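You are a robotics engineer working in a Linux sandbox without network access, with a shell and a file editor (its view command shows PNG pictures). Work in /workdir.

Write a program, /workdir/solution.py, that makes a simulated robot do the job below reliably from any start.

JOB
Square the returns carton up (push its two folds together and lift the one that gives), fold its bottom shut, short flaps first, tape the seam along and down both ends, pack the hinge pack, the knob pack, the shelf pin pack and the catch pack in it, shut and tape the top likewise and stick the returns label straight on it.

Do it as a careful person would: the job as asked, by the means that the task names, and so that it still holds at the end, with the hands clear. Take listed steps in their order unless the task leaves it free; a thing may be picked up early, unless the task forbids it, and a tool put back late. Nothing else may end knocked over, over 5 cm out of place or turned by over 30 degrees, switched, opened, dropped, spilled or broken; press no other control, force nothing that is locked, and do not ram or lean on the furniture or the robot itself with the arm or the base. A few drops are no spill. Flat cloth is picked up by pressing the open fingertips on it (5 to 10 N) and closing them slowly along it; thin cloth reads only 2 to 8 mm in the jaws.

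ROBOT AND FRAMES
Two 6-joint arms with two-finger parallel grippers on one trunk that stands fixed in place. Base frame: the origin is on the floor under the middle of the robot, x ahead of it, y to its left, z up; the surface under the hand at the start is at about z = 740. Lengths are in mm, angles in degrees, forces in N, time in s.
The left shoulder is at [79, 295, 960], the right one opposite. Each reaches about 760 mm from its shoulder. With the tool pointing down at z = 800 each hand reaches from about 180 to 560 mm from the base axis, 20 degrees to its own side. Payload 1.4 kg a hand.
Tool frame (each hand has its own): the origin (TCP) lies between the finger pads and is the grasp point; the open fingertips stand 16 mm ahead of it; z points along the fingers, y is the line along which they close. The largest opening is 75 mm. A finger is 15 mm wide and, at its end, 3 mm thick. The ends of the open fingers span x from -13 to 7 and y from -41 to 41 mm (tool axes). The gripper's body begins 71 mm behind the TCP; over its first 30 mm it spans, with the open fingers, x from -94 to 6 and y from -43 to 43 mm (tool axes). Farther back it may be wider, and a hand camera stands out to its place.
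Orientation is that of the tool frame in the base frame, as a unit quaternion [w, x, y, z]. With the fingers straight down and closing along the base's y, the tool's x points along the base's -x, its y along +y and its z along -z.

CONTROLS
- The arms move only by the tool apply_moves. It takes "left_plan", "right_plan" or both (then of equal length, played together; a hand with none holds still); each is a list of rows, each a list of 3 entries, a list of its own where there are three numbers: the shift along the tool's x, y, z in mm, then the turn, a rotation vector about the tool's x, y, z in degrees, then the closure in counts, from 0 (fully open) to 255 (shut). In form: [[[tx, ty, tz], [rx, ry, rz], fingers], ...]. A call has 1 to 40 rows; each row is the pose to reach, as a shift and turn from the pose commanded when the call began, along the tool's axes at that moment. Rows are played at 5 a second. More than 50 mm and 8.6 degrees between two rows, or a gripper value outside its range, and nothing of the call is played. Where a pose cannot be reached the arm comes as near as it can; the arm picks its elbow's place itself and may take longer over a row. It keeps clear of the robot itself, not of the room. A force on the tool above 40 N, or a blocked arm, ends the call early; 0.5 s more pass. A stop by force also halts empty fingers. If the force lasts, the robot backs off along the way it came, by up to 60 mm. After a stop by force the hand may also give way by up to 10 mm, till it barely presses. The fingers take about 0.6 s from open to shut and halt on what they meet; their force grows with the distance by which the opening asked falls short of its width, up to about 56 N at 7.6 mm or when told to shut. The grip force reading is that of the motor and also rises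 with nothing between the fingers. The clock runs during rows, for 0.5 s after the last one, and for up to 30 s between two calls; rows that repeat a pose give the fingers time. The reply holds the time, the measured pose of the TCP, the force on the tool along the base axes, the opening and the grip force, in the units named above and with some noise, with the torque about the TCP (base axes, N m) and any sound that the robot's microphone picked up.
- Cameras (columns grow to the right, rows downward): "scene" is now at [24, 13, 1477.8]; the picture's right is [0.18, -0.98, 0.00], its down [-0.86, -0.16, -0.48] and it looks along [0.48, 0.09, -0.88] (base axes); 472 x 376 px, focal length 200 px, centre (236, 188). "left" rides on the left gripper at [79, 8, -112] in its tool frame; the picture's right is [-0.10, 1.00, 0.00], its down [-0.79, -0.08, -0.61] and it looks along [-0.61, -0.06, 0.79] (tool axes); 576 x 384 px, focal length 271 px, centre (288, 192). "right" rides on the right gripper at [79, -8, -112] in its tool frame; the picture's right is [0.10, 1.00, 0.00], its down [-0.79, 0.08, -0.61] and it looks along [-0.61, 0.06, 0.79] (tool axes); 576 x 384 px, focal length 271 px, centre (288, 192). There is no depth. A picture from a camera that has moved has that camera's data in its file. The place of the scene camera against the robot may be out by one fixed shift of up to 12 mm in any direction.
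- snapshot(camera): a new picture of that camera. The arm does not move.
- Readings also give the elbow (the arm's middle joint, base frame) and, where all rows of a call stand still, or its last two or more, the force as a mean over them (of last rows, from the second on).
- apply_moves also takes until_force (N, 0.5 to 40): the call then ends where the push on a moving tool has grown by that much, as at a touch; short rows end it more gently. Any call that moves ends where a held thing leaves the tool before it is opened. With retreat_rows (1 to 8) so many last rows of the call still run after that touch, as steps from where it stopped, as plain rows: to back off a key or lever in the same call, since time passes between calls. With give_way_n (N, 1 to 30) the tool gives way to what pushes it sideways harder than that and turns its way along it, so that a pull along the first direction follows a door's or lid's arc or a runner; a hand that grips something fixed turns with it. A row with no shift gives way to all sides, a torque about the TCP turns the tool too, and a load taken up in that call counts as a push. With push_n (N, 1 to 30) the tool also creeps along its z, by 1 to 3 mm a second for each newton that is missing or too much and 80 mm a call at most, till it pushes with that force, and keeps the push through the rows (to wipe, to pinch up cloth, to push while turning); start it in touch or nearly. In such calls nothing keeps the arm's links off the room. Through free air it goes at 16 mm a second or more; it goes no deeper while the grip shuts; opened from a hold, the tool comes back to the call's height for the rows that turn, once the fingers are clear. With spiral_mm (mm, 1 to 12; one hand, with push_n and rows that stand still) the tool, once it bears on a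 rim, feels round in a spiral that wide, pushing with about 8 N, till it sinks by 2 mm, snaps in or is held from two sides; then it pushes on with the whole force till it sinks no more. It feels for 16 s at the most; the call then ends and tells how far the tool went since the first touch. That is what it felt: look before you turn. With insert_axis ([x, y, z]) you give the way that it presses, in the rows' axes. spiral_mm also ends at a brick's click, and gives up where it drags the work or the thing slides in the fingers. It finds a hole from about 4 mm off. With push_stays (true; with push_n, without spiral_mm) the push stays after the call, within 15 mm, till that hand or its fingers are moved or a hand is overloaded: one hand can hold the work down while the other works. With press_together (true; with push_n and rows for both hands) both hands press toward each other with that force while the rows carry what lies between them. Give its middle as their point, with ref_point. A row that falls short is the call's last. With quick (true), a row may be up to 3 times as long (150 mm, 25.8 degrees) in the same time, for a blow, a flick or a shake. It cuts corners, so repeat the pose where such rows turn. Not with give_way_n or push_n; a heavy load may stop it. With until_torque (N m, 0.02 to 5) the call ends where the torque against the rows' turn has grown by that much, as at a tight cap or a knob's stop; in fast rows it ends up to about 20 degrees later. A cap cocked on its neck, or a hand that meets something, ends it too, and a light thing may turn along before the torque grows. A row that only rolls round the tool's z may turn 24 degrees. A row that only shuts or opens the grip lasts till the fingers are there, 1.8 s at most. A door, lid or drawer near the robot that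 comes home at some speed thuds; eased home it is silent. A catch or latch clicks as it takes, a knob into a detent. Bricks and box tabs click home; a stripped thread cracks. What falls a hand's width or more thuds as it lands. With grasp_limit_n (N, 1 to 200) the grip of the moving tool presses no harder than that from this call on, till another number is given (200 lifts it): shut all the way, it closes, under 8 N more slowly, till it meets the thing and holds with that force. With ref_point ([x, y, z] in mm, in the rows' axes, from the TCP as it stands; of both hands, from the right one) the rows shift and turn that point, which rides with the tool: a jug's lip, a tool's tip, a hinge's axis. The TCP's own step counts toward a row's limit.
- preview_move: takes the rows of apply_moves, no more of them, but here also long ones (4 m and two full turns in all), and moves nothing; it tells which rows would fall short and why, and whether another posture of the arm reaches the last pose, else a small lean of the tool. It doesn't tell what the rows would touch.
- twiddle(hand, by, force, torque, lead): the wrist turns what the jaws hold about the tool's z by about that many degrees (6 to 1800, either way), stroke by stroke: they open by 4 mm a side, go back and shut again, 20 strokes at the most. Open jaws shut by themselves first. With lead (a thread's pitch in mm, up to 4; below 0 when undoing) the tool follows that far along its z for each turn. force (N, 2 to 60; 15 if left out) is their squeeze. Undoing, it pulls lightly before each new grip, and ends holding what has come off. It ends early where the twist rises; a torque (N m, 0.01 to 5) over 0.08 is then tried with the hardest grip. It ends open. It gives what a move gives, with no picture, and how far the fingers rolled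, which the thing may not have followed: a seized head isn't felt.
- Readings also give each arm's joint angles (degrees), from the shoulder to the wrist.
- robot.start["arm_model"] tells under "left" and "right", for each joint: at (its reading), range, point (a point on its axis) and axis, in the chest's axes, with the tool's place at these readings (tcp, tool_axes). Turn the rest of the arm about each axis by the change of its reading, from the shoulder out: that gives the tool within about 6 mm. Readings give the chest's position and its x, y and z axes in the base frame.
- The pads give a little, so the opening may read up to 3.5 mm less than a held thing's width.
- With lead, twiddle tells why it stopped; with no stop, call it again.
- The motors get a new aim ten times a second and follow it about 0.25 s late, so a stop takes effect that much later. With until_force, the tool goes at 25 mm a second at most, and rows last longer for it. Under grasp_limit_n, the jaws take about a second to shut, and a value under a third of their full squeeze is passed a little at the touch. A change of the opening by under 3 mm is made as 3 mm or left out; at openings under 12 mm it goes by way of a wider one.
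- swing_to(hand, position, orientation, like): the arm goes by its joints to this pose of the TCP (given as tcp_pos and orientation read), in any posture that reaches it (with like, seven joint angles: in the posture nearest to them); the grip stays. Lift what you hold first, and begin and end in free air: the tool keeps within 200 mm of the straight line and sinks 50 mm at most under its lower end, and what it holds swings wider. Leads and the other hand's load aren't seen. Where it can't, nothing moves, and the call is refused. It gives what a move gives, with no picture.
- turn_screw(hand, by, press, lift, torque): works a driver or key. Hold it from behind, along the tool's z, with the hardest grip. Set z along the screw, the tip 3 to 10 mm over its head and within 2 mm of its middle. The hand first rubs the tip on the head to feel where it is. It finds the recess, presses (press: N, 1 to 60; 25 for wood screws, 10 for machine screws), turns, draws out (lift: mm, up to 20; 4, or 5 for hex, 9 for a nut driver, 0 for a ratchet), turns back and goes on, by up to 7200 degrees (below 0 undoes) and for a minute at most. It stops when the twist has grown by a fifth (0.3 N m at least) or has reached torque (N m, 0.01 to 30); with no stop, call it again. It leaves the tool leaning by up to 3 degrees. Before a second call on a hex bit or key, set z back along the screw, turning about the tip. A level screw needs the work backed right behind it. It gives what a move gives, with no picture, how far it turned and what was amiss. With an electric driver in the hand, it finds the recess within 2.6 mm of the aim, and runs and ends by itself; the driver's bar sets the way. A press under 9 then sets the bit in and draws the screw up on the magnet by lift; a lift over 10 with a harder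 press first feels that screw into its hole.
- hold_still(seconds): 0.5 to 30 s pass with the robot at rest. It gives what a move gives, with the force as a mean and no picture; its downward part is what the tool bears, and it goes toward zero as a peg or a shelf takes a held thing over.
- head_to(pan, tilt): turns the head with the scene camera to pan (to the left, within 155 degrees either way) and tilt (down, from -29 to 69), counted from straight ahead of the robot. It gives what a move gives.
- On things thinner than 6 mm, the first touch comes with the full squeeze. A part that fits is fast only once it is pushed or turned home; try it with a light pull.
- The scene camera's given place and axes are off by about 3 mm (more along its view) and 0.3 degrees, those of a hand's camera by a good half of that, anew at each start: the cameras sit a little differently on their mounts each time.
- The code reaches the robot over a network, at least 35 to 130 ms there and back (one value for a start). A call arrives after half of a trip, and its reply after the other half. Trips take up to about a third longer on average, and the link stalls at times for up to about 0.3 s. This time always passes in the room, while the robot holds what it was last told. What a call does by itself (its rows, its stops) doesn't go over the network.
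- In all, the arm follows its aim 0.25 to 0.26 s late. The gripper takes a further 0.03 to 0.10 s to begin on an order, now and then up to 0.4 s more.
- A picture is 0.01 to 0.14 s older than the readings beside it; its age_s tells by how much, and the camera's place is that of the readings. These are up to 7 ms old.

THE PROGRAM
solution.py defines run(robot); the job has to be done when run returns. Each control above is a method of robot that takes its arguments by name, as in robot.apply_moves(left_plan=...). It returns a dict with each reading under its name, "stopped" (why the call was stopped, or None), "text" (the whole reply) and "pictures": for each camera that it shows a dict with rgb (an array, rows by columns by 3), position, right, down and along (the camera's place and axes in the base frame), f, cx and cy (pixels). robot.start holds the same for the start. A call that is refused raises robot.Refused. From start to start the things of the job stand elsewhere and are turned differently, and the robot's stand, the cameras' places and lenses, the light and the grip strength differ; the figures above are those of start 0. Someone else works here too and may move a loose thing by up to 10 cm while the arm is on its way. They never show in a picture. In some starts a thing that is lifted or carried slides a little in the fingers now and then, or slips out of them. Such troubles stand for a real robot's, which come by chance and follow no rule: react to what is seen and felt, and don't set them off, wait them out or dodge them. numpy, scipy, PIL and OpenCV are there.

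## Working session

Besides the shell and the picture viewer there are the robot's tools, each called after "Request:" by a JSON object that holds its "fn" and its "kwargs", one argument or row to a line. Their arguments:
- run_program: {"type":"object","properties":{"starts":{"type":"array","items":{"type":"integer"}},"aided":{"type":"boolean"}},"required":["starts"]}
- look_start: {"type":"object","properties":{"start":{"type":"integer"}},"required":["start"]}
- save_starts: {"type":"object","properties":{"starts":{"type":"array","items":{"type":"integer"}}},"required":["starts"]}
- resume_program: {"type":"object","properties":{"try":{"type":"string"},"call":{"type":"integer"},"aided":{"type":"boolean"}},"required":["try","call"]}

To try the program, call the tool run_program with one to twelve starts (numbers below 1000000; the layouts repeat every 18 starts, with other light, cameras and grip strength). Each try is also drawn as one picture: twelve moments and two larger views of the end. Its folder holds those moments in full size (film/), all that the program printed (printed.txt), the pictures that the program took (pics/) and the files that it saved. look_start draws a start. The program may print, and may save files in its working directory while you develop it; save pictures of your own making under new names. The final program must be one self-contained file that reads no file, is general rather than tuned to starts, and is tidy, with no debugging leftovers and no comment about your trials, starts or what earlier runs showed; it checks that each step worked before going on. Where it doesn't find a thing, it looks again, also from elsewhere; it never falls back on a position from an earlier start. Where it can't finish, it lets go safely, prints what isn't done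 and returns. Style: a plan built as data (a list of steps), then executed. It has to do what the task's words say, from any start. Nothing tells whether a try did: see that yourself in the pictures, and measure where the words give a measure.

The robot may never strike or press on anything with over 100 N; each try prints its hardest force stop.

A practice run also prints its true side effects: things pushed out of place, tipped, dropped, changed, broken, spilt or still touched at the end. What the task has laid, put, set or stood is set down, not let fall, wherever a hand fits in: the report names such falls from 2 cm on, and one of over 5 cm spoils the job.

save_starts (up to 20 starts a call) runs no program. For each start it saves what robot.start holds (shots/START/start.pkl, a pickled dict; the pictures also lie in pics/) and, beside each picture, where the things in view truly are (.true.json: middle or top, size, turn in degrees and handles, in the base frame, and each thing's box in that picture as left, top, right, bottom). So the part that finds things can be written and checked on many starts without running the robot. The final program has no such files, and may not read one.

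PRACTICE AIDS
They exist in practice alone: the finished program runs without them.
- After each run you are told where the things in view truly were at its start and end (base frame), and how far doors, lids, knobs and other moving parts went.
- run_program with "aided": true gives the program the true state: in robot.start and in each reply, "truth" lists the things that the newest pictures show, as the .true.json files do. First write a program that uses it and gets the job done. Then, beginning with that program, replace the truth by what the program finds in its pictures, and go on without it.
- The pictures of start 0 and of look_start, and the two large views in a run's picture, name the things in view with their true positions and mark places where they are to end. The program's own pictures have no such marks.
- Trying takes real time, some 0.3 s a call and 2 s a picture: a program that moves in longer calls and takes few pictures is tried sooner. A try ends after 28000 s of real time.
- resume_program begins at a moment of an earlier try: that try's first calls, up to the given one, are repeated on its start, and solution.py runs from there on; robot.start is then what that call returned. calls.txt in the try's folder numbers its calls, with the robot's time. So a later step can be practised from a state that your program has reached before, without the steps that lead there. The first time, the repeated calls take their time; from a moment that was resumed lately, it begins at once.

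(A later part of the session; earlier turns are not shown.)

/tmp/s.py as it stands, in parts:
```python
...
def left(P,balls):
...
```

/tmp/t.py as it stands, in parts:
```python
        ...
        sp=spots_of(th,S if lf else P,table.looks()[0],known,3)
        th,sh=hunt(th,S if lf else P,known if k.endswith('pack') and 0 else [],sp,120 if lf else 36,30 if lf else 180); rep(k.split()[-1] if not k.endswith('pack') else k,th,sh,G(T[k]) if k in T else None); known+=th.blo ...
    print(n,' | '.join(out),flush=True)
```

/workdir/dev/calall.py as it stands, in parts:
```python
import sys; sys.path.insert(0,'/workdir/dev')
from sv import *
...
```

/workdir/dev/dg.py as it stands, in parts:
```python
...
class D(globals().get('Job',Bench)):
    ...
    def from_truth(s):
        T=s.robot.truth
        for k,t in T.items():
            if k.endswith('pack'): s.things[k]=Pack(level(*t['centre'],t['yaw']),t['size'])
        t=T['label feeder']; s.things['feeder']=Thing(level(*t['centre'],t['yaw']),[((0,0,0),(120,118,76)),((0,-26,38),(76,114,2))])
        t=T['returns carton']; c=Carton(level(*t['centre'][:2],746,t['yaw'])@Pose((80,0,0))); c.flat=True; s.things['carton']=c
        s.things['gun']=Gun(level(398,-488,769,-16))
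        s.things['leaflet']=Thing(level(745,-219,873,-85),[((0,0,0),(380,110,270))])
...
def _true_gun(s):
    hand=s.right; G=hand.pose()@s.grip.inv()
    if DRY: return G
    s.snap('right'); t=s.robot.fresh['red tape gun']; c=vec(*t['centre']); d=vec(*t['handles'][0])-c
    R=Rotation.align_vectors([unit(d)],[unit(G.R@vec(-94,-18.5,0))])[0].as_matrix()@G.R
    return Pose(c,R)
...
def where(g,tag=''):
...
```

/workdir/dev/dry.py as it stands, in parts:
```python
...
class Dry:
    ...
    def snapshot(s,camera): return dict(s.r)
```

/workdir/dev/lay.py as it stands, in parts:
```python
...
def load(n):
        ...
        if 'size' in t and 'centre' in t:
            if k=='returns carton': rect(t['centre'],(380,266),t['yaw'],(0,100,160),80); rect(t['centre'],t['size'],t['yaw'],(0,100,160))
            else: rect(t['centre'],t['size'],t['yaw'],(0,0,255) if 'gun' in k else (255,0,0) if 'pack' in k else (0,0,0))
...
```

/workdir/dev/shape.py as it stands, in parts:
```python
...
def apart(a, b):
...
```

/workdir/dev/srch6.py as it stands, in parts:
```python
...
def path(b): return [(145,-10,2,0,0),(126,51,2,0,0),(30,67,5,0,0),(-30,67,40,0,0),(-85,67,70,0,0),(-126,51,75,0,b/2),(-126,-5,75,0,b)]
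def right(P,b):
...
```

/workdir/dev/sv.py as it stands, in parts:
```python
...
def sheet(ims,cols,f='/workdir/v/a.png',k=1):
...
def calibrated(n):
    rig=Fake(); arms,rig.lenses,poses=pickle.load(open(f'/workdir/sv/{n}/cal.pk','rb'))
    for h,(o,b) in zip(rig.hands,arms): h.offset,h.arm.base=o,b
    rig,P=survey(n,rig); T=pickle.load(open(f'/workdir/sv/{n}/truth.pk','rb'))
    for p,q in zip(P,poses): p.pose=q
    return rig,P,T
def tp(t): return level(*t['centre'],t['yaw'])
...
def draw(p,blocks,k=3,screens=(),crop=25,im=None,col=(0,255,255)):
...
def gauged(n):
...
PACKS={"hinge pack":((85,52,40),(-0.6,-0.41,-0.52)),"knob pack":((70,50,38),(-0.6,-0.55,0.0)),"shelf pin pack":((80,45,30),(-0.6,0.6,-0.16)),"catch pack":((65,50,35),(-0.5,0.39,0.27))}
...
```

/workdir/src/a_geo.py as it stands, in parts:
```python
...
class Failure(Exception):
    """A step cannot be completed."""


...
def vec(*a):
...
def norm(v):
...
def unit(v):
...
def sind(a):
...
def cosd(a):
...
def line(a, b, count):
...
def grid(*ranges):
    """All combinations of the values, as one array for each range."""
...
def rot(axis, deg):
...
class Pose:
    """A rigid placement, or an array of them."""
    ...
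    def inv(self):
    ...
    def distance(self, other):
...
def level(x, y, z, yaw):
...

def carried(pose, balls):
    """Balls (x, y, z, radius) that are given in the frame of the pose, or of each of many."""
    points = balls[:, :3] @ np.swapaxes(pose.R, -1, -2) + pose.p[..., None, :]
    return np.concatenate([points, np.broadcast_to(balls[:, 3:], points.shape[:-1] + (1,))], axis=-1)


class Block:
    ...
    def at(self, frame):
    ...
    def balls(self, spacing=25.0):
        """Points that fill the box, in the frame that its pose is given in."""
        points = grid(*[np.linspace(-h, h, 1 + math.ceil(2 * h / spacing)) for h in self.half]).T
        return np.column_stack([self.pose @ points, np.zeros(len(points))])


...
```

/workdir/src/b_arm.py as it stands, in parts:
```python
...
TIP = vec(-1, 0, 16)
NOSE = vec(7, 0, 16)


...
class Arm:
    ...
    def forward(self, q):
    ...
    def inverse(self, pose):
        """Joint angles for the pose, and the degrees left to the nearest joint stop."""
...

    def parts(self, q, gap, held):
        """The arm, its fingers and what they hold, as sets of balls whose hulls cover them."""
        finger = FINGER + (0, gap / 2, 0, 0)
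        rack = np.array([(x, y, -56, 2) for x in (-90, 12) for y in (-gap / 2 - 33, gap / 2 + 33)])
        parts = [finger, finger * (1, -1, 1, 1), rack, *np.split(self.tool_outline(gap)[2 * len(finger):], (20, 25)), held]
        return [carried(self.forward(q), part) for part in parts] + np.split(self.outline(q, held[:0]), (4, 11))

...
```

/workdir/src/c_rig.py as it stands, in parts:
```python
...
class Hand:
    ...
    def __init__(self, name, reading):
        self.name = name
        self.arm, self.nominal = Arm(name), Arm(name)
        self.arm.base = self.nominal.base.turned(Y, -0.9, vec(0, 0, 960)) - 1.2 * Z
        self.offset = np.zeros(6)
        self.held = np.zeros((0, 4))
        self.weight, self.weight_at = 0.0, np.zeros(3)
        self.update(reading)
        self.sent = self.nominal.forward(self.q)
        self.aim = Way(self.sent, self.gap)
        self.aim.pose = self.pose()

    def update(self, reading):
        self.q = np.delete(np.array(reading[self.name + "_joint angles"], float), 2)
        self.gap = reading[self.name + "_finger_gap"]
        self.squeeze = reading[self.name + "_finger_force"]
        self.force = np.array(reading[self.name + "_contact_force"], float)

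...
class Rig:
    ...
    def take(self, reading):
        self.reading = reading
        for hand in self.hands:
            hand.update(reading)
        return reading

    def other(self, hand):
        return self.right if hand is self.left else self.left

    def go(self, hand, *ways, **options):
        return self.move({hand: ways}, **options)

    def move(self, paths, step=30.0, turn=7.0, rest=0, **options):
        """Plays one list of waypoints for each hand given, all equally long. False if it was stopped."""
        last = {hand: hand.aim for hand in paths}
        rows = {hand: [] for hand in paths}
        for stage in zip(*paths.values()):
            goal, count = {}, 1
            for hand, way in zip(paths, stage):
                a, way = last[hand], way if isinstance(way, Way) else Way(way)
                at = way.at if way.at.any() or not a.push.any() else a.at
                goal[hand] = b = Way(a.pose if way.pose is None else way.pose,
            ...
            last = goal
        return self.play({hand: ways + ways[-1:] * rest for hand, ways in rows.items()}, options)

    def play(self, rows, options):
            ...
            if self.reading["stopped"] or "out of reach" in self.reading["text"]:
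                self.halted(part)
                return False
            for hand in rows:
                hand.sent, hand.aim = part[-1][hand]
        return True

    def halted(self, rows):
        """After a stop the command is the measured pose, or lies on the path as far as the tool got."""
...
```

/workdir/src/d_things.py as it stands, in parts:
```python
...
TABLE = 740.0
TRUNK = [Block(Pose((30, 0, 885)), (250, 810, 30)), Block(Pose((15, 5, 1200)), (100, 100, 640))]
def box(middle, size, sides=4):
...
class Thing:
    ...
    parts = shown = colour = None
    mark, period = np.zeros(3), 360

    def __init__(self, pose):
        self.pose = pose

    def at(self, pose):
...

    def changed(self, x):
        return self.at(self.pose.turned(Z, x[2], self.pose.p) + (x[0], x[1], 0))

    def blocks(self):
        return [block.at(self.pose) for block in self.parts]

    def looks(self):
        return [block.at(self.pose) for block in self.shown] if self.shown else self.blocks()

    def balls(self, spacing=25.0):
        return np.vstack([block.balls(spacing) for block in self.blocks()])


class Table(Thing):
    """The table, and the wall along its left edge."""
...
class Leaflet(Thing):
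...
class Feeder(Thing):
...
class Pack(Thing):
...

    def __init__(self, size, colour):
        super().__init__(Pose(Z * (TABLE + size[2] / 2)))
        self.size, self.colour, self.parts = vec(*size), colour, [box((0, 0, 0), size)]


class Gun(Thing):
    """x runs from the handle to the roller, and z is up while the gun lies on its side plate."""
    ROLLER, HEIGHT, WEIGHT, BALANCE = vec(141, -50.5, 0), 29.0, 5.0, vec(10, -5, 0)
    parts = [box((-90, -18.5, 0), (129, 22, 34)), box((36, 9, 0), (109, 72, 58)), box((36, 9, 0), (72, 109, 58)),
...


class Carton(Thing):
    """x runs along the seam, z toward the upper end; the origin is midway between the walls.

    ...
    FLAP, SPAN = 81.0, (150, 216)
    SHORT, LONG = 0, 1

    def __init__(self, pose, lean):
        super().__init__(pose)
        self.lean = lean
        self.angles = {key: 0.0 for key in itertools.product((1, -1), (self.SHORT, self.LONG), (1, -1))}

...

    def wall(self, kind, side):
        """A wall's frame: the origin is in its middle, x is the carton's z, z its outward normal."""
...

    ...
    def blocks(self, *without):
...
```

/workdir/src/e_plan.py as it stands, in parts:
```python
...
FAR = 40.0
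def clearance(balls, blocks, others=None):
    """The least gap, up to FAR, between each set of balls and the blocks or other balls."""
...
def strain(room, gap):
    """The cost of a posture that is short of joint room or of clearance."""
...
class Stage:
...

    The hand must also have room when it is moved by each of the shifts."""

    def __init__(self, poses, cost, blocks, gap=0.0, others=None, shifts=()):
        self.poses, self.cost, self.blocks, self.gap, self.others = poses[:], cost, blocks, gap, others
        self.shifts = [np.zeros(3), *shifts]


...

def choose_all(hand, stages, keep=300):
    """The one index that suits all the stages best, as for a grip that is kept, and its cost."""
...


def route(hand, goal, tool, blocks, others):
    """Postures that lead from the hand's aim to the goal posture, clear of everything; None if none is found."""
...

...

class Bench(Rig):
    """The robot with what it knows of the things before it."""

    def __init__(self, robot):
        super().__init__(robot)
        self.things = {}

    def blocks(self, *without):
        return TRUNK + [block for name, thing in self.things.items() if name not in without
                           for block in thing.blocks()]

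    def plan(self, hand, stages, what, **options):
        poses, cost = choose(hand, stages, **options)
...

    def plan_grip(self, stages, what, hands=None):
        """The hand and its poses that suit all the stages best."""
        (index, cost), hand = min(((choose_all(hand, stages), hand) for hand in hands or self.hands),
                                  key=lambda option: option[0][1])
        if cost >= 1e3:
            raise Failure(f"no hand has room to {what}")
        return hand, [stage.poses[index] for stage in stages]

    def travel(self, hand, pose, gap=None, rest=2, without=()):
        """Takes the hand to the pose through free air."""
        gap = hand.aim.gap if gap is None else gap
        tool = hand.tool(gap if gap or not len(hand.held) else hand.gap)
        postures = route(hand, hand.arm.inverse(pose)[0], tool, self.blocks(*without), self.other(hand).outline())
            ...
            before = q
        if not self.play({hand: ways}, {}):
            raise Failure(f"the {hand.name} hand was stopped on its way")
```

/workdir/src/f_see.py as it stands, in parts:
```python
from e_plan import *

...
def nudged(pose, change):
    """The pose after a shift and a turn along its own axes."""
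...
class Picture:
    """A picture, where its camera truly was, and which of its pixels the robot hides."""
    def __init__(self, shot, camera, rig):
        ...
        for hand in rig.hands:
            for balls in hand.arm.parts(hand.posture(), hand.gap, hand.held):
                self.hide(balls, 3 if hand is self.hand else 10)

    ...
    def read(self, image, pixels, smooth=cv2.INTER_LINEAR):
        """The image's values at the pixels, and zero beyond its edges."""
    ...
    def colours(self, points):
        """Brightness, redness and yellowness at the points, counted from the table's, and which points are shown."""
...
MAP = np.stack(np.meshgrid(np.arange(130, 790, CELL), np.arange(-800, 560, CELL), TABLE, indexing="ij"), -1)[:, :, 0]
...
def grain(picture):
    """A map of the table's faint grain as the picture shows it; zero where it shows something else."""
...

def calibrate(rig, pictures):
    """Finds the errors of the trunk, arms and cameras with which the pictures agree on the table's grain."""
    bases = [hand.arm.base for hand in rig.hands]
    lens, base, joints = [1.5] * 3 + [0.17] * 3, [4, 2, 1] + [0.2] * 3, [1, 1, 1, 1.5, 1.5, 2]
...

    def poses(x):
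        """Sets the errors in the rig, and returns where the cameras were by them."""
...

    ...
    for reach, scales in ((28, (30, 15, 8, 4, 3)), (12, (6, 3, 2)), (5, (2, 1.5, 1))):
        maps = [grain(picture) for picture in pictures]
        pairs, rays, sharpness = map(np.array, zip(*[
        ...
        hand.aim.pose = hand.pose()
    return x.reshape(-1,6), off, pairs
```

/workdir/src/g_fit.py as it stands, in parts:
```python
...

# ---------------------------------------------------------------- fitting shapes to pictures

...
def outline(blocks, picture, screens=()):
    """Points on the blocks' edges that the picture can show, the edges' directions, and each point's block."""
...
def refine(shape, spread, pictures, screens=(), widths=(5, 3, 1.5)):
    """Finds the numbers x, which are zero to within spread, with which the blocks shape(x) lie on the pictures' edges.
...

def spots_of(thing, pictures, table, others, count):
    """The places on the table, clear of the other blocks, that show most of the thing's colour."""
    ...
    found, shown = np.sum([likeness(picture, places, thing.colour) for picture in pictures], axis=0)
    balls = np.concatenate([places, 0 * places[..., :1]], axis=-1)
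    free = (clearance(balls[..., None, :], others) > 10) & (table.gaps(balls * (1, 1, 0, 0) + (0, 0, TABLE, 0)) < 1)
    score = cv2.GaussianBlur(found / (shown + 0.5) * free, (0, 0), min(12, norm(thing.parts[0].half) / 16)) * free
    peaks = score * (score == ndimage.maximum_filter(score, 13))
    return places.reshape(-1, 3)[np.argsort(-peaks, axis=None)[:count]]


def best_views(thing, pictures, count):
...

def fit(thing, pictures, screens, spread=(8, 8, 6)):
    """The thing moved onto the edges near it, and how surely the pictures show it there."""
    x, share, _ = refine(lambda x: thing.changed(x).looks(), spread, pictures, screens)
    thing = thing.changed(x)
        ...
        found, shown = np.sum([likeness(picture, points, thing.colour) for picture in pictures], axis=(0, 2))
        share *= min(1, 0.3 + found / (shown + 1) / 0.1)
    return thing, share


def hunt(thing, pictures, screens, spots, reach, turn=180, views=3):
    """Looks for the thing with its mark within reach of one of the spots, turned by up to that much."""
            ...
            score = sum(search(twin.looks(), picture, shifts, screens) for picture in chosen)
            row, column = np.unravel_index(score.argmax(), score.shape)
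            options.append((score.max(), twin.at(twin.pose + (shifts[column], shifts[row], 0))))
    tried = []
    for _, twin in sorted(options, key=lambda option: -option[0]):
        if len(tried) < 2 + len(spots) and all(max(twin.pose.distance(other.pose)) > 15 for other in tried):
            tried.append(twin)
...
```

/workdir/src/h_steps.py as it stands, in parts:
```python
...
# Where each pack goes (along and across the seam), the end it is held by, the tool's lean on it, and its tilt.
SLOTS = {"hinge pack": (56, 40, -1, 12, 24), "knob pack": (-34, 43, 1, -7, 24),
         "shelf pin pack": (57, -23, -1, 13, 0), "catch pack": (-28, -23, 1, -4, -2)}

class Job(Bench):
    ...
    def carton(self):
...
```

```bash
cd /workdir; python3 - <<'E'
import sys; sys.path.insert(0,'/workdir/dev')
from sv import *
TB={0:(540,-148),1:(495,-248),2:(537,-197),3:(627,-254),4:(632,-204),5:(547,-153),6:(634,-202),7:(543,-250),8:(588,-95),9:(536,-202),10:(502,-100),11:(546,-99),12:(624,-101),13:(631,-101),14:(583,-96),15:(584,-201),16:(540,-253),17:(546,-205)}
import lay
ims=[]
for n in range(18):
    T={**lay.load(n),**pickle.load(open(f'sv/{n}/truth.pk','rb'))}; im=np.full((270,450,3),255,np.uint8); s=.31
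    P=lambda p:(int(185-p[1]*s),int(305-p[0]*s))
    def poly(b,col): cv2.polylines(im,[cv2.convexHull(np.array([P(q) for q in b.balls(2000)]))],True,col)
    for x in (300,400,500,600): cv2.line(im,P((x,600)),P((x,-900)),(225,225,225))
    for y in (-600,-300,0,300): cv2.line(im,P((0,y)),P((1000,y)),(225,225,225))
    poly(Table(level(*TB[n],740,0)).looks()[0],(150,150,150)); poly(TRUNK[0],(0,0,0))
    F=tp(T['returns carton'])
    poly(box((80,0,0),(380,266,1)).at(F),(160,100,0))
    for b in Gun(tp(T['red tape gun'])).blocks(): poly(b,(255,0,0))
    for b in Feeder(tp(T['label feeder'])).blocks(): poly(b,(0,0,0))
    if 'carton leaflet' in T: poly(Leaflet(tp(T['carton leaflet'])).looks()[0],(0,0,0))
    for k,v in PACKS.items(): poly(Pack(*v).at(tp(T[k])).blocks()[0],(0,0,255))
    cv2.putText(im,str(n),(3,20),0,.6,(0,0,0)); cv2.rectangle(im,(0,0),(449,269),(0,0,0)); ims.append(im)
sheet(ims,4)
E
```

```text
(no output)
```

View /workdir/v/a.png

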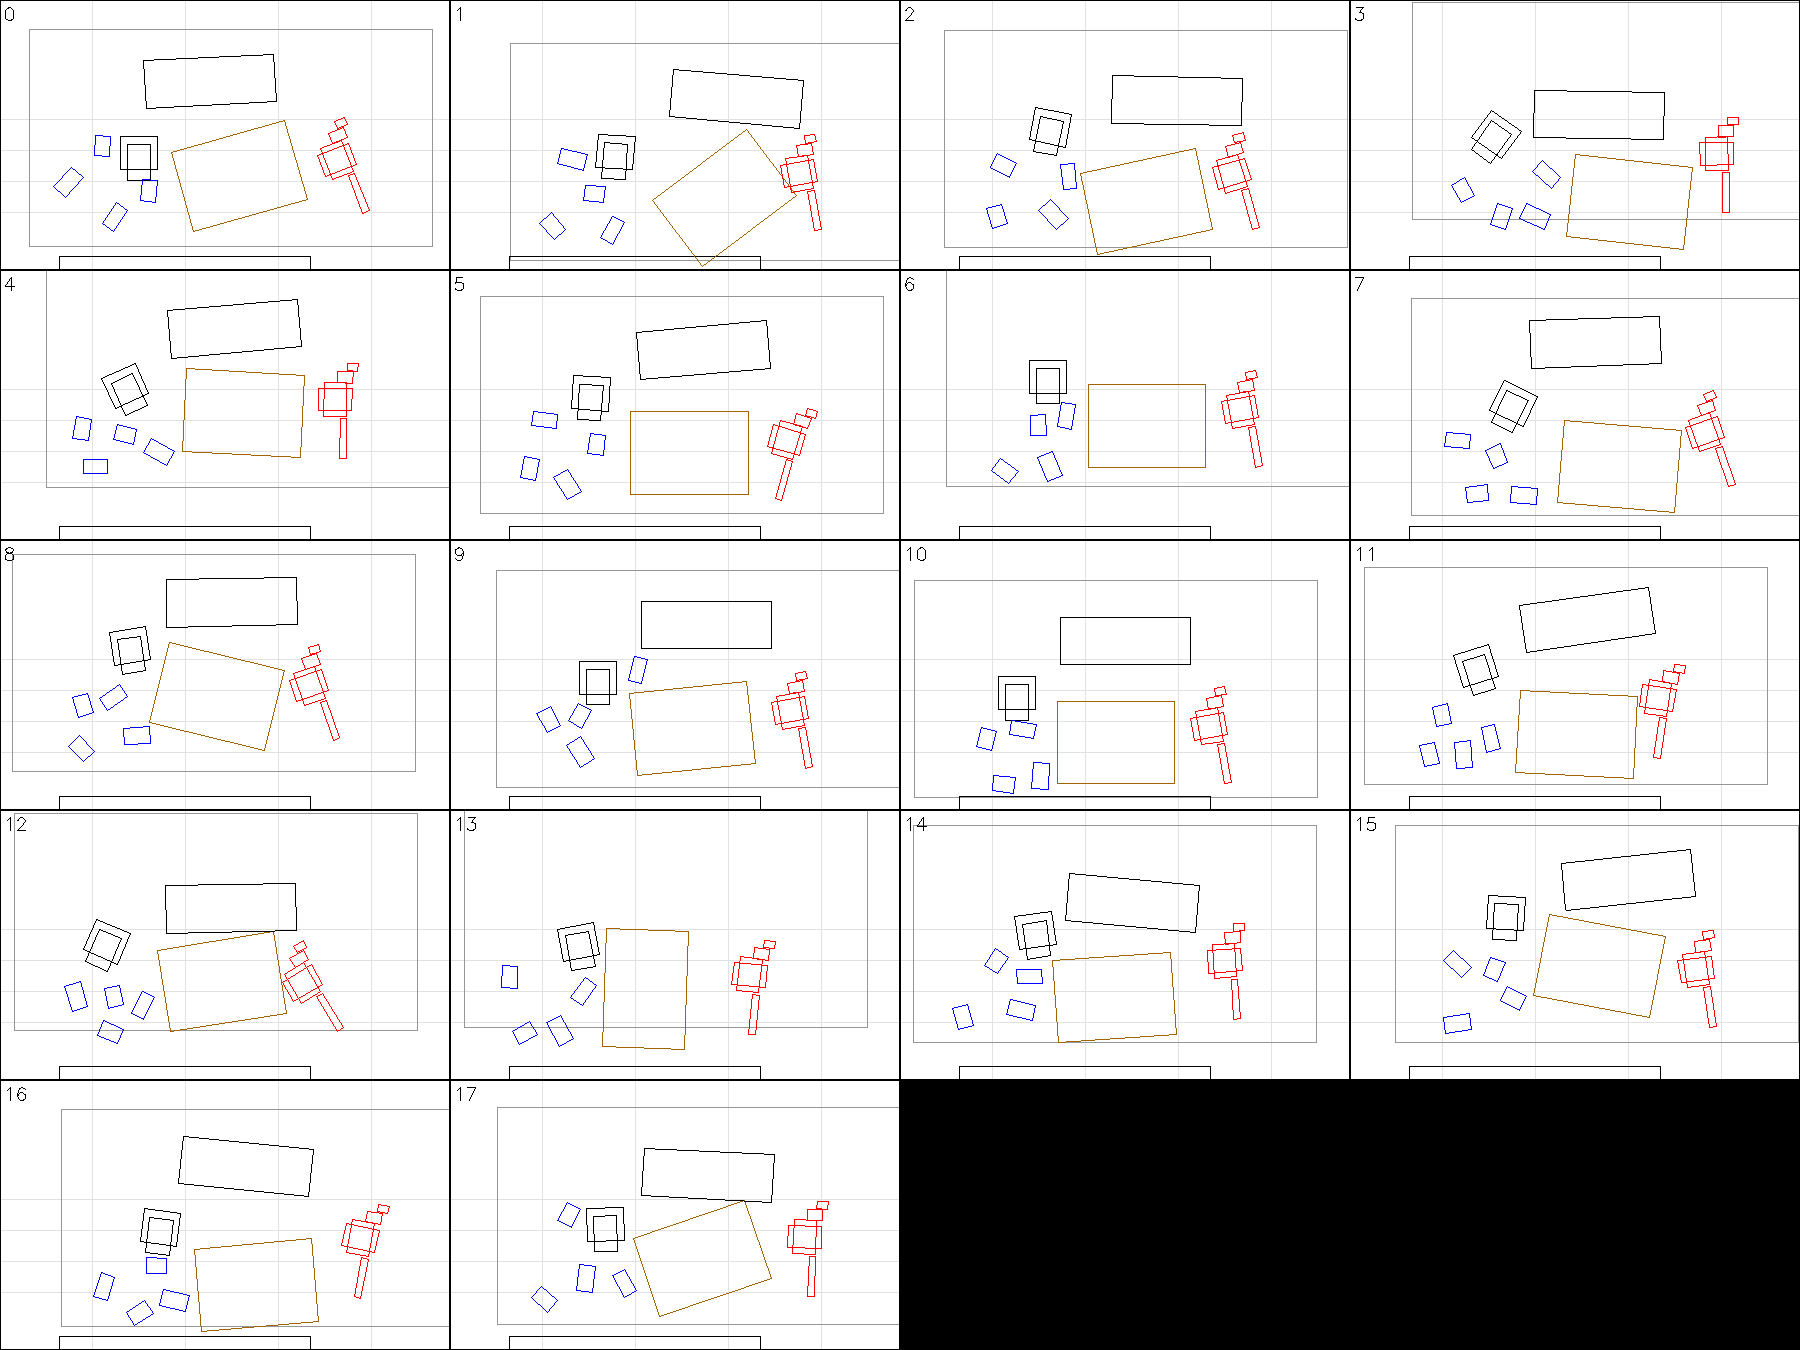

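```bash
cd /workdir; cat > /tmp/t2.py <<'E'
import sys; sys.path.insert(0,'/workdir/dev')
from sv import *
ims=[]
for n in (3,12,13,4):
    rig,P,T,G=gauged(n); S=P[-1:]
    table,sh=hunt(Table(Pose(Z*TABLE)),S,[],[(575,-190)],200,2)
    im=draw(S[0],table.looks(),k=2,crop=0); ims.append(im[60:560])
sheet(ims,2,k=.7)
E
python3 /tmp/t2.py
```

```text
(no output)
```

View /workdir/v/a.png

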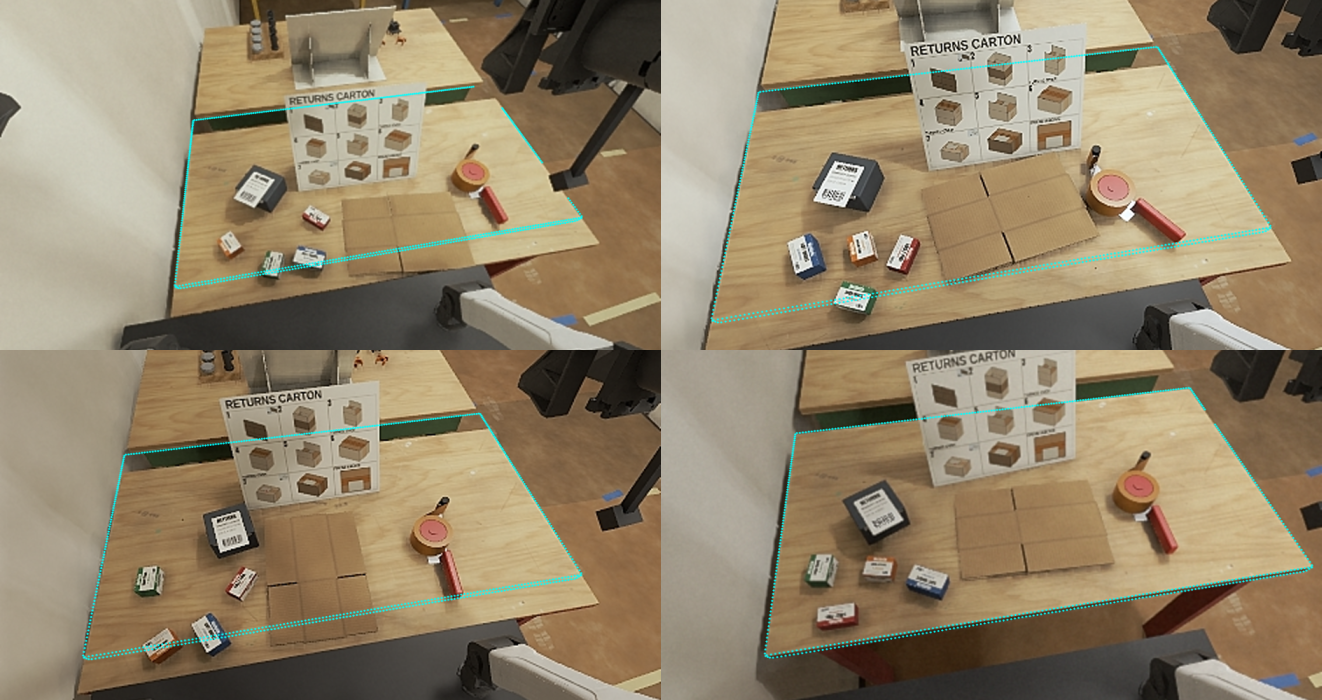

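```bash
cd /workdir; python3 - <<'E'
s=open('/workdir/src/g_fit.py').read()
s=s.replace('''            row, column = np.unravel_index(score.argmax(), score.shape)
            options.append((score.max(), twin.at(twin.pose + (shifts[column], shifts[row], 0))))
''','''            options += [(score[row, column], twin.at(twin.pose + (shifts[column], shifts[row], 0)))
                        for row, column in zip(*peaks(score, 3))]
''')
s=s.replace('''    peaks = score * (score == ndimage.maximum_filter(score, 13))
    return places.reshape(-1, 3)[np.argsort(-peaks, axis=None)[:count]]
''','''    return places[peaks(score, count)]
''')
s=s.replace('''def spots_of(''','''def peaks(score, count):
    """The rows and columns of the highest summits."""
    summits = np.where(score == ndimage.maximum_filter(score, 11), score, -np.inf)
    return np.unravel_index(np.argsort(-summits, axis=None)[:count], score.shape)


def spots_of(''')
s=s.replace("min(1, 0.3 + found / (shown + 1) / 0.1)","min(1, 0.3 + found / (shown + 1) / 0.04)")
s=s.replace("if len(tried) < 2 + len(spots) and","if len(tried) < 3 + len(spots) and")
open('/workdir/src/g_fit.py','w').write(s)
s=open('/tmp/t.py').read()
s=s.replace("120 if lf else 36","20+.5*norm(th.parts[0].half)*(1.5 if 'feeder' in k else 1)")
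open('/tmp/t.py','w').write(s)
E
(python3 /tmp/t.py 1 3 11 > /tmp/o1 & python3 /tmp/t.py 12 13 14 > /tmp/o2; wait); cat /tmp/o1 /tmp/o2
```

```text
1 table 0.81  0s | [ 495. -248.]0.1 | carto 0.69 3/-1 2s | leafl 0.81 4/0 0s | feede 0.86 1/0 7s | gun 0.81 3/-0 5s | hinge 0.75 0/-0 1s | knob  0.87 1/-0 1s | shelf 0.83 0/0 1s | catch 0.89 0/0 1s
3 table 0.77  0s | [ 539. -254.]-0.3 | carto 0.76 3/0 3s | leafl 0.81 1/-0 1s | feede 0.86 2/0 7s | gun 0.83 1/-0 6s | hinge 0.84 1/1 1s | knob  0.87 1/-0 1s | shelf 0.86 1/-0 1s | catch 0.86 1/-0 1s
11 table 0.81  0s | [546. -99.]-0.1 | carto 0.74 2/0 3s | leafl 0.85 2/-1 1s | feede 0.87 1/-0 7s | gun 0.83 2/0 5s | hinge 0.87 1/0 1s | knob  0.79 0/-1 1s | shelf 0.89 1/-1 1s | catch 0.86 1/-0 1s
12 table 0.79  0s | [ 536. -102.]0.0 | carto 0.79 3/0 2s | leafl 0.80 3/1 0s | feede 0.87 1/1 6s | gun 0.83 4/-0 5s | hinge 0.83 1/0 1s | knob  0.86 1/-0 1s | shelf 0.89 1/0 1s | catch 0.84 0/-0 1s
13 table 0.78  0s | [ 547. -102.]-0.2 | carto 0.78 1/-1 3s | leafl 0.86  1s | feede 0.86 1/0 7s | gun 0.82 3/0 5s | hinge 0.86 1/-0 1s | knob  0.84 1/-0 1s | shelf 0.86 0/0 1s | catch 0.81 1/1 1s
14 table 0.77  0s | [583. -96.]-0.2 | carto 0.79 3/0 3s | leafl 0.79 6/1 1s | feede 0.87 1/1 7s | gun 0.84 4/0 5s | hinge 0.88 0/-0 1s | knob  0.85 2/1 1s | shelf 0.82 0/0 1s | catch 0.84 1/-1 1s
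```

```bash
cd /workdir; git init -q . 2>/dev/null; printf 'runs\nsv\nshots\npics\nv\nstart0\n__pycache__\n' > .gitignore; git add -A >/dev/null; git -c user.name=a -c user.email=a@b commit -qm "state" ; mv src/h_steps.py src/i_steps.py
python3 - <<'E'
s=open('/workdir/src/a_geo.py').read()
s=s.replace('''    """A step cannot be completed."""
''','''    """A step did not work."""


class Moved(Failure):
    """A thing is not where the step was planned for."""
''')
open('/workdir/src/a_geo.py','w').write(s)

s=open('/workdir/src/b_arm.py').read()
s=s.replace("def parts(self, q, gap, held):","def parts(self, q, gap):").replace("The arm, its fingers and what they hold, as","The arm and its fingers, as")
s=s.replace("(20, 25)), held]","(20, 25))]").replace("self.outline(q, held[:0])","self.outline(q, finger[:0])")
s=s.replace("NOSE = vec(7, 0, 16)\n","")
open('/workdir/src/b_arm.py','w').write(s)

s=open('/workdir/src/c_rig.py').read()
s=s.replace('''        self.held = np.zeros((0, 4))
        self.weight, self.weight_at = 0.0, np.zeros(3)
''','''        self.let_go()
''')
s=s.replace('''    def update(self, reading):''','''    def hold(self, thing, grip):
        """Notes that the thing rides with the tool, whose pose in the thing's frame is grip."""
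        self.thing, self.grip, self.held = thing, grip, thing.at(grip.inv()).balls()
        self.weight, self.weight_at = thing.weight, grip.inv() @ thing.balance

    def let_go(self):
        self.thing, self.held, self.weight, self.weight_at = None, np.zeros((0, 4)), 0.0, np.zeros(3)

    def update(self, reading):''')
s=s.replace('''            hand.update(reading)
        return reading''','''            hand.update(reading)
            if hand.thing:
                hand.thing.pose = hand.pose() @ hand.grip.inv()
        return reading''')
s=s.replace('''    def go(self, hand, *ways, **options):
        return self.move''','''    def go(self, hand, *ways, **options):
        self.move''')
s=s.replace("all equally long. False if it was stopped.","all equally long.").replace("        return self.play({hand: ways + ways","        self.play({hand: ways + ways")
s=s.replace('''                self.halted(part)
                return False
''','''                self.halted(part)
                raise Failure("a move was cut short: " + (self.reading["stopped"] or "out of reach"))
''').replace('''part[-1][hand]
        return True
''','''part[-1][hand]
''')
open('/workdir/src/c_rig.py','w').write(s)

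s=open('/workdir/src/d_things.py').read()
s=s.replace('''    mark, period = np.zeros(3), 360

    def __init__(self, pose):
        self.pose = pose
''','''    mark, period, weight, balance = np.zeros(3), 360, 0.0, np.zeros(3)
    spread, sure = (8, 8, 6), 0.68

    def __init__(self, name, pose):
        self.name, self.pose = name, pose
''')
s=s.replace('''    def __init__(self, size, colour):
        super().__init__(Pose''','''    def __init__(self, name, size, colour):
        super().__init__(name, Pose''')
s=s.replace("ROLLER, HEIGHT, WEIGHT, BALANCE = vec(141, -50.5, 0), 29.0, 5.0, vec(10, -5, 0)","ROLLER, weight, balance = vec(141, -50.5, 0), 5.0, vec(10, -5, 0)")
s=s.replace('''    def __init__(self, pose, lean):
        super().__init__(pose)
        self.lean = lean
''','''    spread, sure = (8, 8, 5), 0.5

    def __init__(self, name):
        super().__init__(name, Pose(Z * (TABLE + 6.5), rot(X, 90)))
        self.lean = 88.0
''').replace("    SHORT, LONG = 0, 1\n\n    spread","    SHORT, LONG = 0, 1\n    spread")
s=s.replace('''    def wall(self, kind, side):''','''    def changed(self, x):
        """After x, y and the turn may come changes of the height, the lean and the upper flaps' angles."""
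        twin, (rise, lean, *flaps) = super().changed(x), np.r_[x[3:], np.zeros(9 - len(x))]
        twin.lean += lean
        lying, u = abs(self.pose.R[2, 1]), self.pose.R[:, 0]
        twin.pose += Z * rise + lying * 80 * (Z * (cosd(twin.lean) - cosd(self.lean)) + u * (sind(twin.lean) - sind(self.lean)))
        for key, angle in zip(self.angles, flaps):
            twin.angles[key] += angle
        return twin

    def wall(self, kind, side):''')
open('/workdir/src/d_things.py','w').write(s)

s=open('/workdir/src/e_plan.py').read()
a=s.index("def choose_all"); b=s.index("def route(")
s=s[:a]+'''def rate(hand, stages, keep=300):
    """For stages whose poses go together by their index, as with a grip that is kept: the cost of each index."""
    postures = [[hand.arm.inverse(stage.poses + shift) for shift in stage.shifts] for stage in stages]
    rooms = [np.min([room for _, room in shifted], axis=0) for shifted in postures]
    cost = sum(stage.cost for stage in stages) + strain(np.min(rooms, axis=0), FAR)
    best, gaps = np.argsort(cost)[:keep], np.zeros(len(cost))
    gaps[best] = np.min([
        clearance(hand.arm.outline(q[best], np.vstack([hand.tool(stage.gap, True), stage.load])), stage.blocks, stage.others)
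        for stage, shifted in zip(stages, postures) for q, _ in shifted], axis=0)
    return cost + strain(90, gaps)


'''+s[b:]
s=s.replace('''    The hand must also have room when it is moved by each of the shifts."""

    def __init__(self, poses, cost, blocks, gap=0.0, others=None, shifts=()):
''','''    The hand must also have room when it is moved by each of the shifts, and with a load that it has yet to take."""

    def __init__(self, poses, cost, blocks, gap=0.0, others=None, shifts=(), load=np.zeros((0, 4))):
''').replace("self.shifts = [np.zeros(3), *shifts]","self.shifts, self.load = [np.zeros(3), *shifts], load")
a=s.index("class Bench"); b=s.index("    def plan(self")
s=s[:a]+'''class Bench(Rig):
    """The robot with what it knows of the things before it."""

    def __init__(self, robot):
        super().__init__(robot)
        self.things = []

    def blocks(self, *without):
        without += self.left.thing, self.right.thing
        return TRUNK + [block for thing in self.things if thing not in without for block in thing.blocks()]

'''+s[b:]
s=s.replace('''        (index, cost), hand = min(((choose_all(hand, stages), hand) for hand in hands or self.hands),
                                  key=lambda option: option[0][1])
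        if cost >= 1e3:
            raise Failure(f"no hand has room to {what}")
        return hand, [stage.poses[index] for stage in stages]''','''        cost, hand = min(((rate(hand, stages), hand) for hand in hands or self.hands), key=lambda option: option[0].min())
        if cost.min() >= 1e3:
            raise Failure(f"no hand has room to {what}")
        return hand, [stage.poses[cost.argmin()] for stage in stages]''')
s=s.replace('''        if not self.play({hand: ways}, {}):
            raise Failure(f"the {hand.name} hand was stopped on its way")''','''        self.play({hand: ways}, {})''')
s=s.replace("gap if gap or not len(hand.held) else hand.gap","hand.gap if hand.thing else gap")
open('/workdir/src/e_plan.py','w').write(s)

s=open('/workdir/src/f_see.py').read()
s=s.replace("hand.gap, hand.held):","hand.gap):")
s=s.replace('''def calibrate(rig, pictures):
    """Finds the errors of the trunk, arms and cameras with which the pictures agree on the table's grain."""
''','''def calibrate(rig, pictures, covers):
    """Finds the errors of the trunk, arms and cameras with which the pictures agree on the table's bare grain."""
    bare = clearance(dots(MAP)[..., None, :], covers) > 32
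''').replace("[grain(picture) for picture in pictures]","[grain(picture) * bare for picture in pictures]").replace("\n    return x.reshape(-1,6), off, pairs","")
open('/workdir/src/f_see.py','w').write(s)

s=open('/workdir/src/a_geo.py').read()
s=s.replace('''def carried(pose''','''def dots(points):
    """The points as balls without a radius."""
    return np.concatenate([points, 0 * points[..., :1]], axis=-1)


def carried(pose''').replace('''        points = grid(*[np.linspace(-h, h, 1 + math.ceil(2 * h / spacing)) for h in self.half]).T
        return np.column_stack([self.pose @ points, np.zeros(len(points))])''','''        return dots(self.pose @ grid(*[np.linspace(-h, h, 1 + math.ceil(2 * h / spacing)) for h in self.half]).T)''')
open('/workdir/src/a_geo.py','w').write(s)

s=open('/workdir/src/g_fit.py').read()
s=s.replace('''    balls = np.concatenate([places, 0 * places[..., :1]], axis=-1)
    free = (clearance(balls[..., None, :], others) > 10) & (table.gaps(balls * (1, 1, 0, 0) + (0, 0, TABLE, 0)) < 1)
''','''    free = (clearance(dots(places)[..., None, :], others) > 10) & (table.gaps(dots(MAP[::4, ::4])) < 1)
''')
s=s.replace("def fit(thing, pictures, screens, spread=(8, 8, 6)):","def fit(thing, pictures, screens):").replace("thing.changed(x).looks(), spread,","thing.changed(x).looks(), thing.spread,")
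open('/workdir/src/g_fit.py','w').write(s)
E
cat > src/h_look.py <<'E'
from g_fit import *


# ---------------------------------------------------------------- looking

# Postures from which the hands' cameras see the table in overlapping views, with all joints well apart.
VIEWS = {"left": [(57, 29, 93, 76, 126, 49), (-7, -35, 135, 50, 63, 75), (-7, -32, 146, 46, 55, 90),
                  (38, 39, 102, -21, 42, 96), (40, 49, 55, 70, 40, -2), (50, 46, 63, 70, 110, -85),
                  (52, 7, 135, -21, 99, -103)],
         "right": [(38, 35, 75, 48, 44, 33), (-50, 6, 148, 22, 20, 102), (-84, -2, 137, 21, 45, 107),
                   (15, 27, 97, 77, 137, 39), (78, -35, 145, 74, 150, -40), (42, 15, 116, 23, 75, -105),
                   (-8, 4, 111, 63, 80, -23)]}
CAMERA, SIGHT = vec(79, 0, -113), unit((-0.3, 0, 0.95))

PACKS = {"hinge pack": ((85, 52, 40), (-0.6, -0.41, -0.52)), "knob pack": ((70, 50, 38), (-0.6, -0.55, 0)),
         "shelf pin pack": ((80, 45, 30), (-0.6, 0.6, -0.16)), "catch pack": ((65, 50, 35), (-0.5, 0.39, 0.27))}


class Unseen(Thing):
    """The space that the hands keep out of while the things on the table are not known."""
    parts = [box((450, 0, 780), (600, 1800, 76)), box((630, -150, 873), (200, 700, 280)),
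             box((400, 450, 1100), (1200, 100, 900))]


class Eyes(Bench):
    """Finds the things and keeps track of them."""

    def __init__(self, robot):
        super().__init__(robot)
        self.table, self.leaflet = Table("table", Pose(Z * TABLE)), Leaflet("leaflet", level(0, 0, TABLE + 133, -90))
        self.carton, self.feeder = Carton("carton"), Feeder("label feeder", Pose(Z * (TABLE + 37)))
        self.gun = Gun("tape gun", Pose(Z * (TABLE + 29)))
        self.packs = {name: Pack(name, *looks) for name, looks in PACKS.items()}

    def picture(self, camera):
        return Picture(self.take(self.robot.snapshot(camera=camera))["pictures"][camera], camera, self)

    def pictures_of(self, thing):
        """New pictures from the scene camera and from each hand's camera that has the thing in view."""
        rays = [hand.pose().inv() @ thing.balls(60)[:, :3] - CAMERA for hand in self.hands]
        return [self.picture("scene")] + [self.picture(hand.name) for hand, ray in zip(self.hands, rays)
                                          if np.mean((unit(ray) @ SIGHT > 0.8) & (norm(ray) < 520)) > 0.15]

    def screens(self, thing):
        return [block for other in self.things if other not in (thing, self.table) for block in other.looks()]

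    def aside(self, *hands):
        """Takes the hands high up, out of the scene camera's view."""
        for hand in hands or self.hands:
            self.travel(hand, hand.arm.forward(vec(0, -30, 75, 60, 90, 0)), rest=0)

    def tour(self):
        """Pictures of the whole table from the hands' cameras, and last from the scene camera."""
        pictures, unseen = [], Unseen("unseen", Pose())
        self.things.append(unseen)
        self.aside(self.right)
        for hand in self.hands:
            for view in VIEWS[hand.name]:
                pose = hand.arm.forward(vec(*view))
                if clearance(hand.outline(pose, 75), self.blocks()) > 4:
                    self.travel(hand, pose, None if hand.thing else 75)
                    pictures.append(self.picture(hand.name))
            self.aside(hand)
        self.things.remove(unseen)
        return pictures + [self.picture("scene")]

    def find(self, thing, pictures):
        """Searches the whole table for the thing. True if the pictures surely show it."""
        others = self.screens(thing)
        if thing.colour:
            spots = spots_of(thing, pictures, self.table.looks()[0], others, 3)
            found, share = hunt(thing, pictures, others, spots, 20 + 0.6 * norm(thing.parts[0].half))
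        else:
            found, share = hunt(thing, pictures[-1:], others, [(500, -180)], 300)
            found, share = fit(found, best_views(found, pictures, 6), others)
        return self.accept(thing, found, share, pictures)

    def accept(self, thing, found, share, pictures):
        if share > thing.sure:
            vars(thing).update(vars(found))
        return share > thing.sure

    def survey(self):
        self.robot.head_to(pan=-10, tilt=62)
        self.things = []
        pictures = self.tour()
        for camera, tint in self.tints.items():
            seen = [picture.colours(MAP[40:300:6, 120:780:6]) for picture in pictures if picture.camera == camera]
            tint += np.median(np.vstack([colours[shown] for colours, shown in seen]), axis=0)
        self.find(self.carton, pictures[-1:])
        calibrate(self, pictures, self.carton.blocks())
        for thing in (self.table, self.carton, self.leaflet, self.feeder, self.gun, *self.packs.values()):
            if not self.find(thing, pictures):
                raise Failure(f"the {thing.name} is not to be seen")
            self.things.append(thing)

    def look(self, thing):
        """Finds the thing anew: at its place, near it, and at last from elsewhere. Returns how it has moved."""
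        before, pictures, screens = thing.pose, self.pictures_of(thing), self.screens(thing)
        if not (self.accept(thing, *fit(thing, pictures, screens), pictures)
                or self.accept(thing, *hunt(thing, pictures, screens, [thing.pose @ thing.mark], 125), pictures)):
            self.aside()
            if not (self.find(thing, [self.picture("scene")]) or self.find(thing, self.tour())):
                raise Failure(f"the {thing.name} is not to be seen")
            raise Moved(f"the {thing.name} had to be looked for")
        return thing.pose @ before.inv()

    def confirm(self, thing, *poses):
        """The poses, which were planned for the thing, adjusted to where it is now."""
        before = thing.pose
        change = self.look(thing)
        shift, turn = before.distance(thing.pose)
        if shift > 12 or turn > 8:
            raise Moved(f"the {thing.name} has moved")
        return [change @ pose for pose in poses]

    def check_grip(self, hand):
        """Finds how the held thing sits in the jaws. Returns by how many mm and degrees it has slipped."""
        thing, tool, before = hand.thing, hand.pose(), hand.grip
        pictures, screens = self.pictures_of(thing), self.screens(thing)
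        options = []
        for along, out, pitch in [(0, 0, 0), *itertools.product((-12, 0, 12), (0, 12), (-16, 0, 16))]:
            def held(x):
                return thing.at(nudged(tool, x + (along, 0, out, 0, pitch, 0)) @ before.inv())

            x, share, _ = refine(lambda x: held(x).looks(), (8, 3, 8, 2, 8, 3), pictures, screens, (8, 5, 3, 1.5))
            options.append((share, held(x)))
            if share > 0.75:
                break
        share, found = max(options, key=lambda option: option[0])
        if self.accept(thing, found, share, pictures):
            hand.hold(thing, thing.pose.inv() @ tool)
        return before.distance(hand.grip)
E
sed -i 's/^from e_plan import \*/from h_look import */' src/i_steps.py
```

```text
bash: git: command not found
bash: git: command not found
```

```bash
cd /workdir; mkdir -p bak; grep -n -A16 'catch pack at' runs/079*/log.txt | cut -c1-150; grep -A3 'moved at' runs/079*/log.txt | head -3 | cut -c1-150; tail -12 runs/079*/log.txt | cut -c1-170
```

```text
13:== catch pack at call 327, clock 679, real 355
14-   ## 332 squeezed mid 375 -218 795 yaw -86 z -0 -0 100 dz 0 lw 89.6 F -2 10 1 | 2 -12 0 bb=90 Fb=90 lb=90 rb=90
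15-   ## 334 turn1 mid 375 -218 795 yaw -86 z -0 -0 100 dz 0 lw 89.6 F -1 8 -3 | -0 -9 -2 bb=90 Fb=90 lb=90 rb=90
16-   ## 336 turn2 mid 374 -193 795 yaw -85 z -0 -0 100 dz 0 lw 89.6 F 1 6 -3 | 0 -9 -1 bb=90 Fb=90 lb=90 rb=90
17-   ## 338 turn3 mid 371 -171 795 yaw -85 z -0 -0 100 dz 0 lw 89.6 F 0 6 -3 | -2 -9 1 bb=90 Fb=90 lb=90 rb=90
18-   ## 340 turn4 mid 370 -148 795 yaw -85 z -0 -0 100 dz 0 lw 89.6 F -0 6 -4 | 1 -11 -0 bb=90 Fb=90 lb=90 rb=90
19-   ## 342 turn5 mid 370 -126 795 yaw -83 z -0 -0 100 dz 0 lw 89.6 F -2 8 -4 | 3 -12 -1 bb=90 Fb=90 lb=90 rb=90
20-   ## 344 turn6 mid 370 -126 795 yaw -83 z -0 -0 100 dz 0 lw 89.6 F -4 10 1 | 2 -10 1 bb=90 Fb=90 lb=90 rb=90
21-   ## 347 moved mid 370 -126 795 yaw -83 z -0 -0 100 dz 0 lw 89.6 F 2 -2 -2 | -3 2 0 bb=90 Fb=90 lb=90 rb=90
22-== moved at call 347, clock 704, real 404
23-  plan l fold the flaps: cost 77 room 18 13 8 4 5 clear 28 12 12 3 10
24-   ## 353 0 mid 370 -126 795 yaw -83 z -0 -0 100 dz 0 lw 89.6 F 2 -0 -1 | 2 -2 -2 bb=90 lb=90 rb=90
25-   ## 355 22 mid 370 -126 795 yaw -83 z -0 -0 100 dz 0 lw 89.6 F -5 3 3 | -3 -1 6 bb=90 Fb=90 lb=90 lt=12 rb=90 rt=16
26-   ## 357 44 mid 370 -126 795 yaw -83 z -0 -0 100 dz 0 lw 89.6 F -3 3 6 | 2 -2 3 bb=90 lb=90 lt=34 rb=90 rt=39
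27-   ## 359 66 mid 370 -126 795 yaw -83 z -0 -0 100 dz 0 lw 89.6 F 2 -4 3 | -3 2 4 bb=90 Fb=90 lb=90 lt=58 rb=90 rt=59
28-   ## 361 off mid 370 -126 795 yaw -83 z -0 -0 100 dz 0 lw 89.6 F 0 -1 -2 | -0 -1 -1 bb=90 Fb=90 lb=90 lt=28 rb=90 rt=29
29-   ## 365 33 mid 370 -126 795 yaw -83 z -0 -0 100 dz 0 lw 89.6 F -1 2 -0 | 2 -2 0 bb=90 lb=90 lt=28 rb=90 rt=34
== moved at call 247, clock 451, real 43
  grip l fetch the hinge pack: cost 0 room 42 46 35 25 clear 34 40 20 20 z0 0 0 -10 y0 -5 9 0 q 12 21 133 26 90 43 .. 40 50 67 63 90 10
hinge pack planned 380 20 760 -30 is [385.0, 14.0, 760.0] -30.0
   ## 359 66 mid 370 -126 795 yaw -83 z -0 -0 100 dz 0 lw 89.6 F 2 -4 3 | -3 2 4 bb=90 Fb=90 lb=90 lt=58 rb=90 rt=59
   ## 361 off mid 370 -126 795 yaw -83 z -0 -0 100 dz 0 lw 89.6 F 0 -1 -2 | -0 -1 -1 bb=90 Fb=90 lb=90 lt=28 rb=90 rt=29
   ## 365 33 mid 370 -126 795 yaw -83 z -0 -0 100 dz 0 lw 89.6 F -1 2 -0 | 2 -2 0 bb=90 lb=90 lt=28 rb=90 rt=34
   ## 367 55 mid 370 -126 795 yaw -83 z -0 -0 100 dz 0 lw 89.6 F -4 4 3 | 4 -2 3 bb=90 lb=90 lt=50 rb=90 rt=58
   ## 369 80 mid 370 -126 795 yaw -83 z -0 -0 100 dz 0 lw 89.6 F -4 3 5 | -3 -2 3 bb=90 lb=90 lt=81 rb=90 rt=78
   ## 371 100 mid 370 -126 795 yaw -83 z -0 -0 100 dz 0 lw 89.6 F -1 0 4 | -1 0 4 bb=90 lb=90 lt=103 rb=90 rt=97
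   ## 373 118 mid 370 -126 795 yaw -83 z -0 -0 100 dz 0 lw 89.6 F 0 -2 5 | -1 1 4 bb=90 lb=90 lt=123 rb=90 rt=116
   ## 375 134 mid 370 -126 795 yaw -83 z -0 -0 100 dz 0 lw 89.6 F -1 -1 4 | -0 3 3 bb=90 Fb=90 lb=90 lt=136 rb=90 rt=129
   ## 377 off mid 370 -126 795 yaw -83 z -0 -0 100 dz 0 lw 89.6 F 0 0 -2 | -0 0 -2 bb=90 Fb=90 lb=90 lt=73 rb=90 rt=69
== short at call 378, clock 759, real 488
   ## 382 held mid 370 -126 795 yaw -83 z -0 -0 100 dz 0 lw 89.6 F 1 1 -0 | -1 0 5 bb=90 Fb=90 lb=90 lt=98 rb=90 rt=96
  grip l fold a long flap: cost 1092 room 36 31 45 28 10 -7 35 27 clear 40 40 40 30 13 9 30 40 z0 1 -9 -3 y0 10 1 0 q 26 27 115 -18 38 -28 .. 29 13 148 -51 51 -53
```

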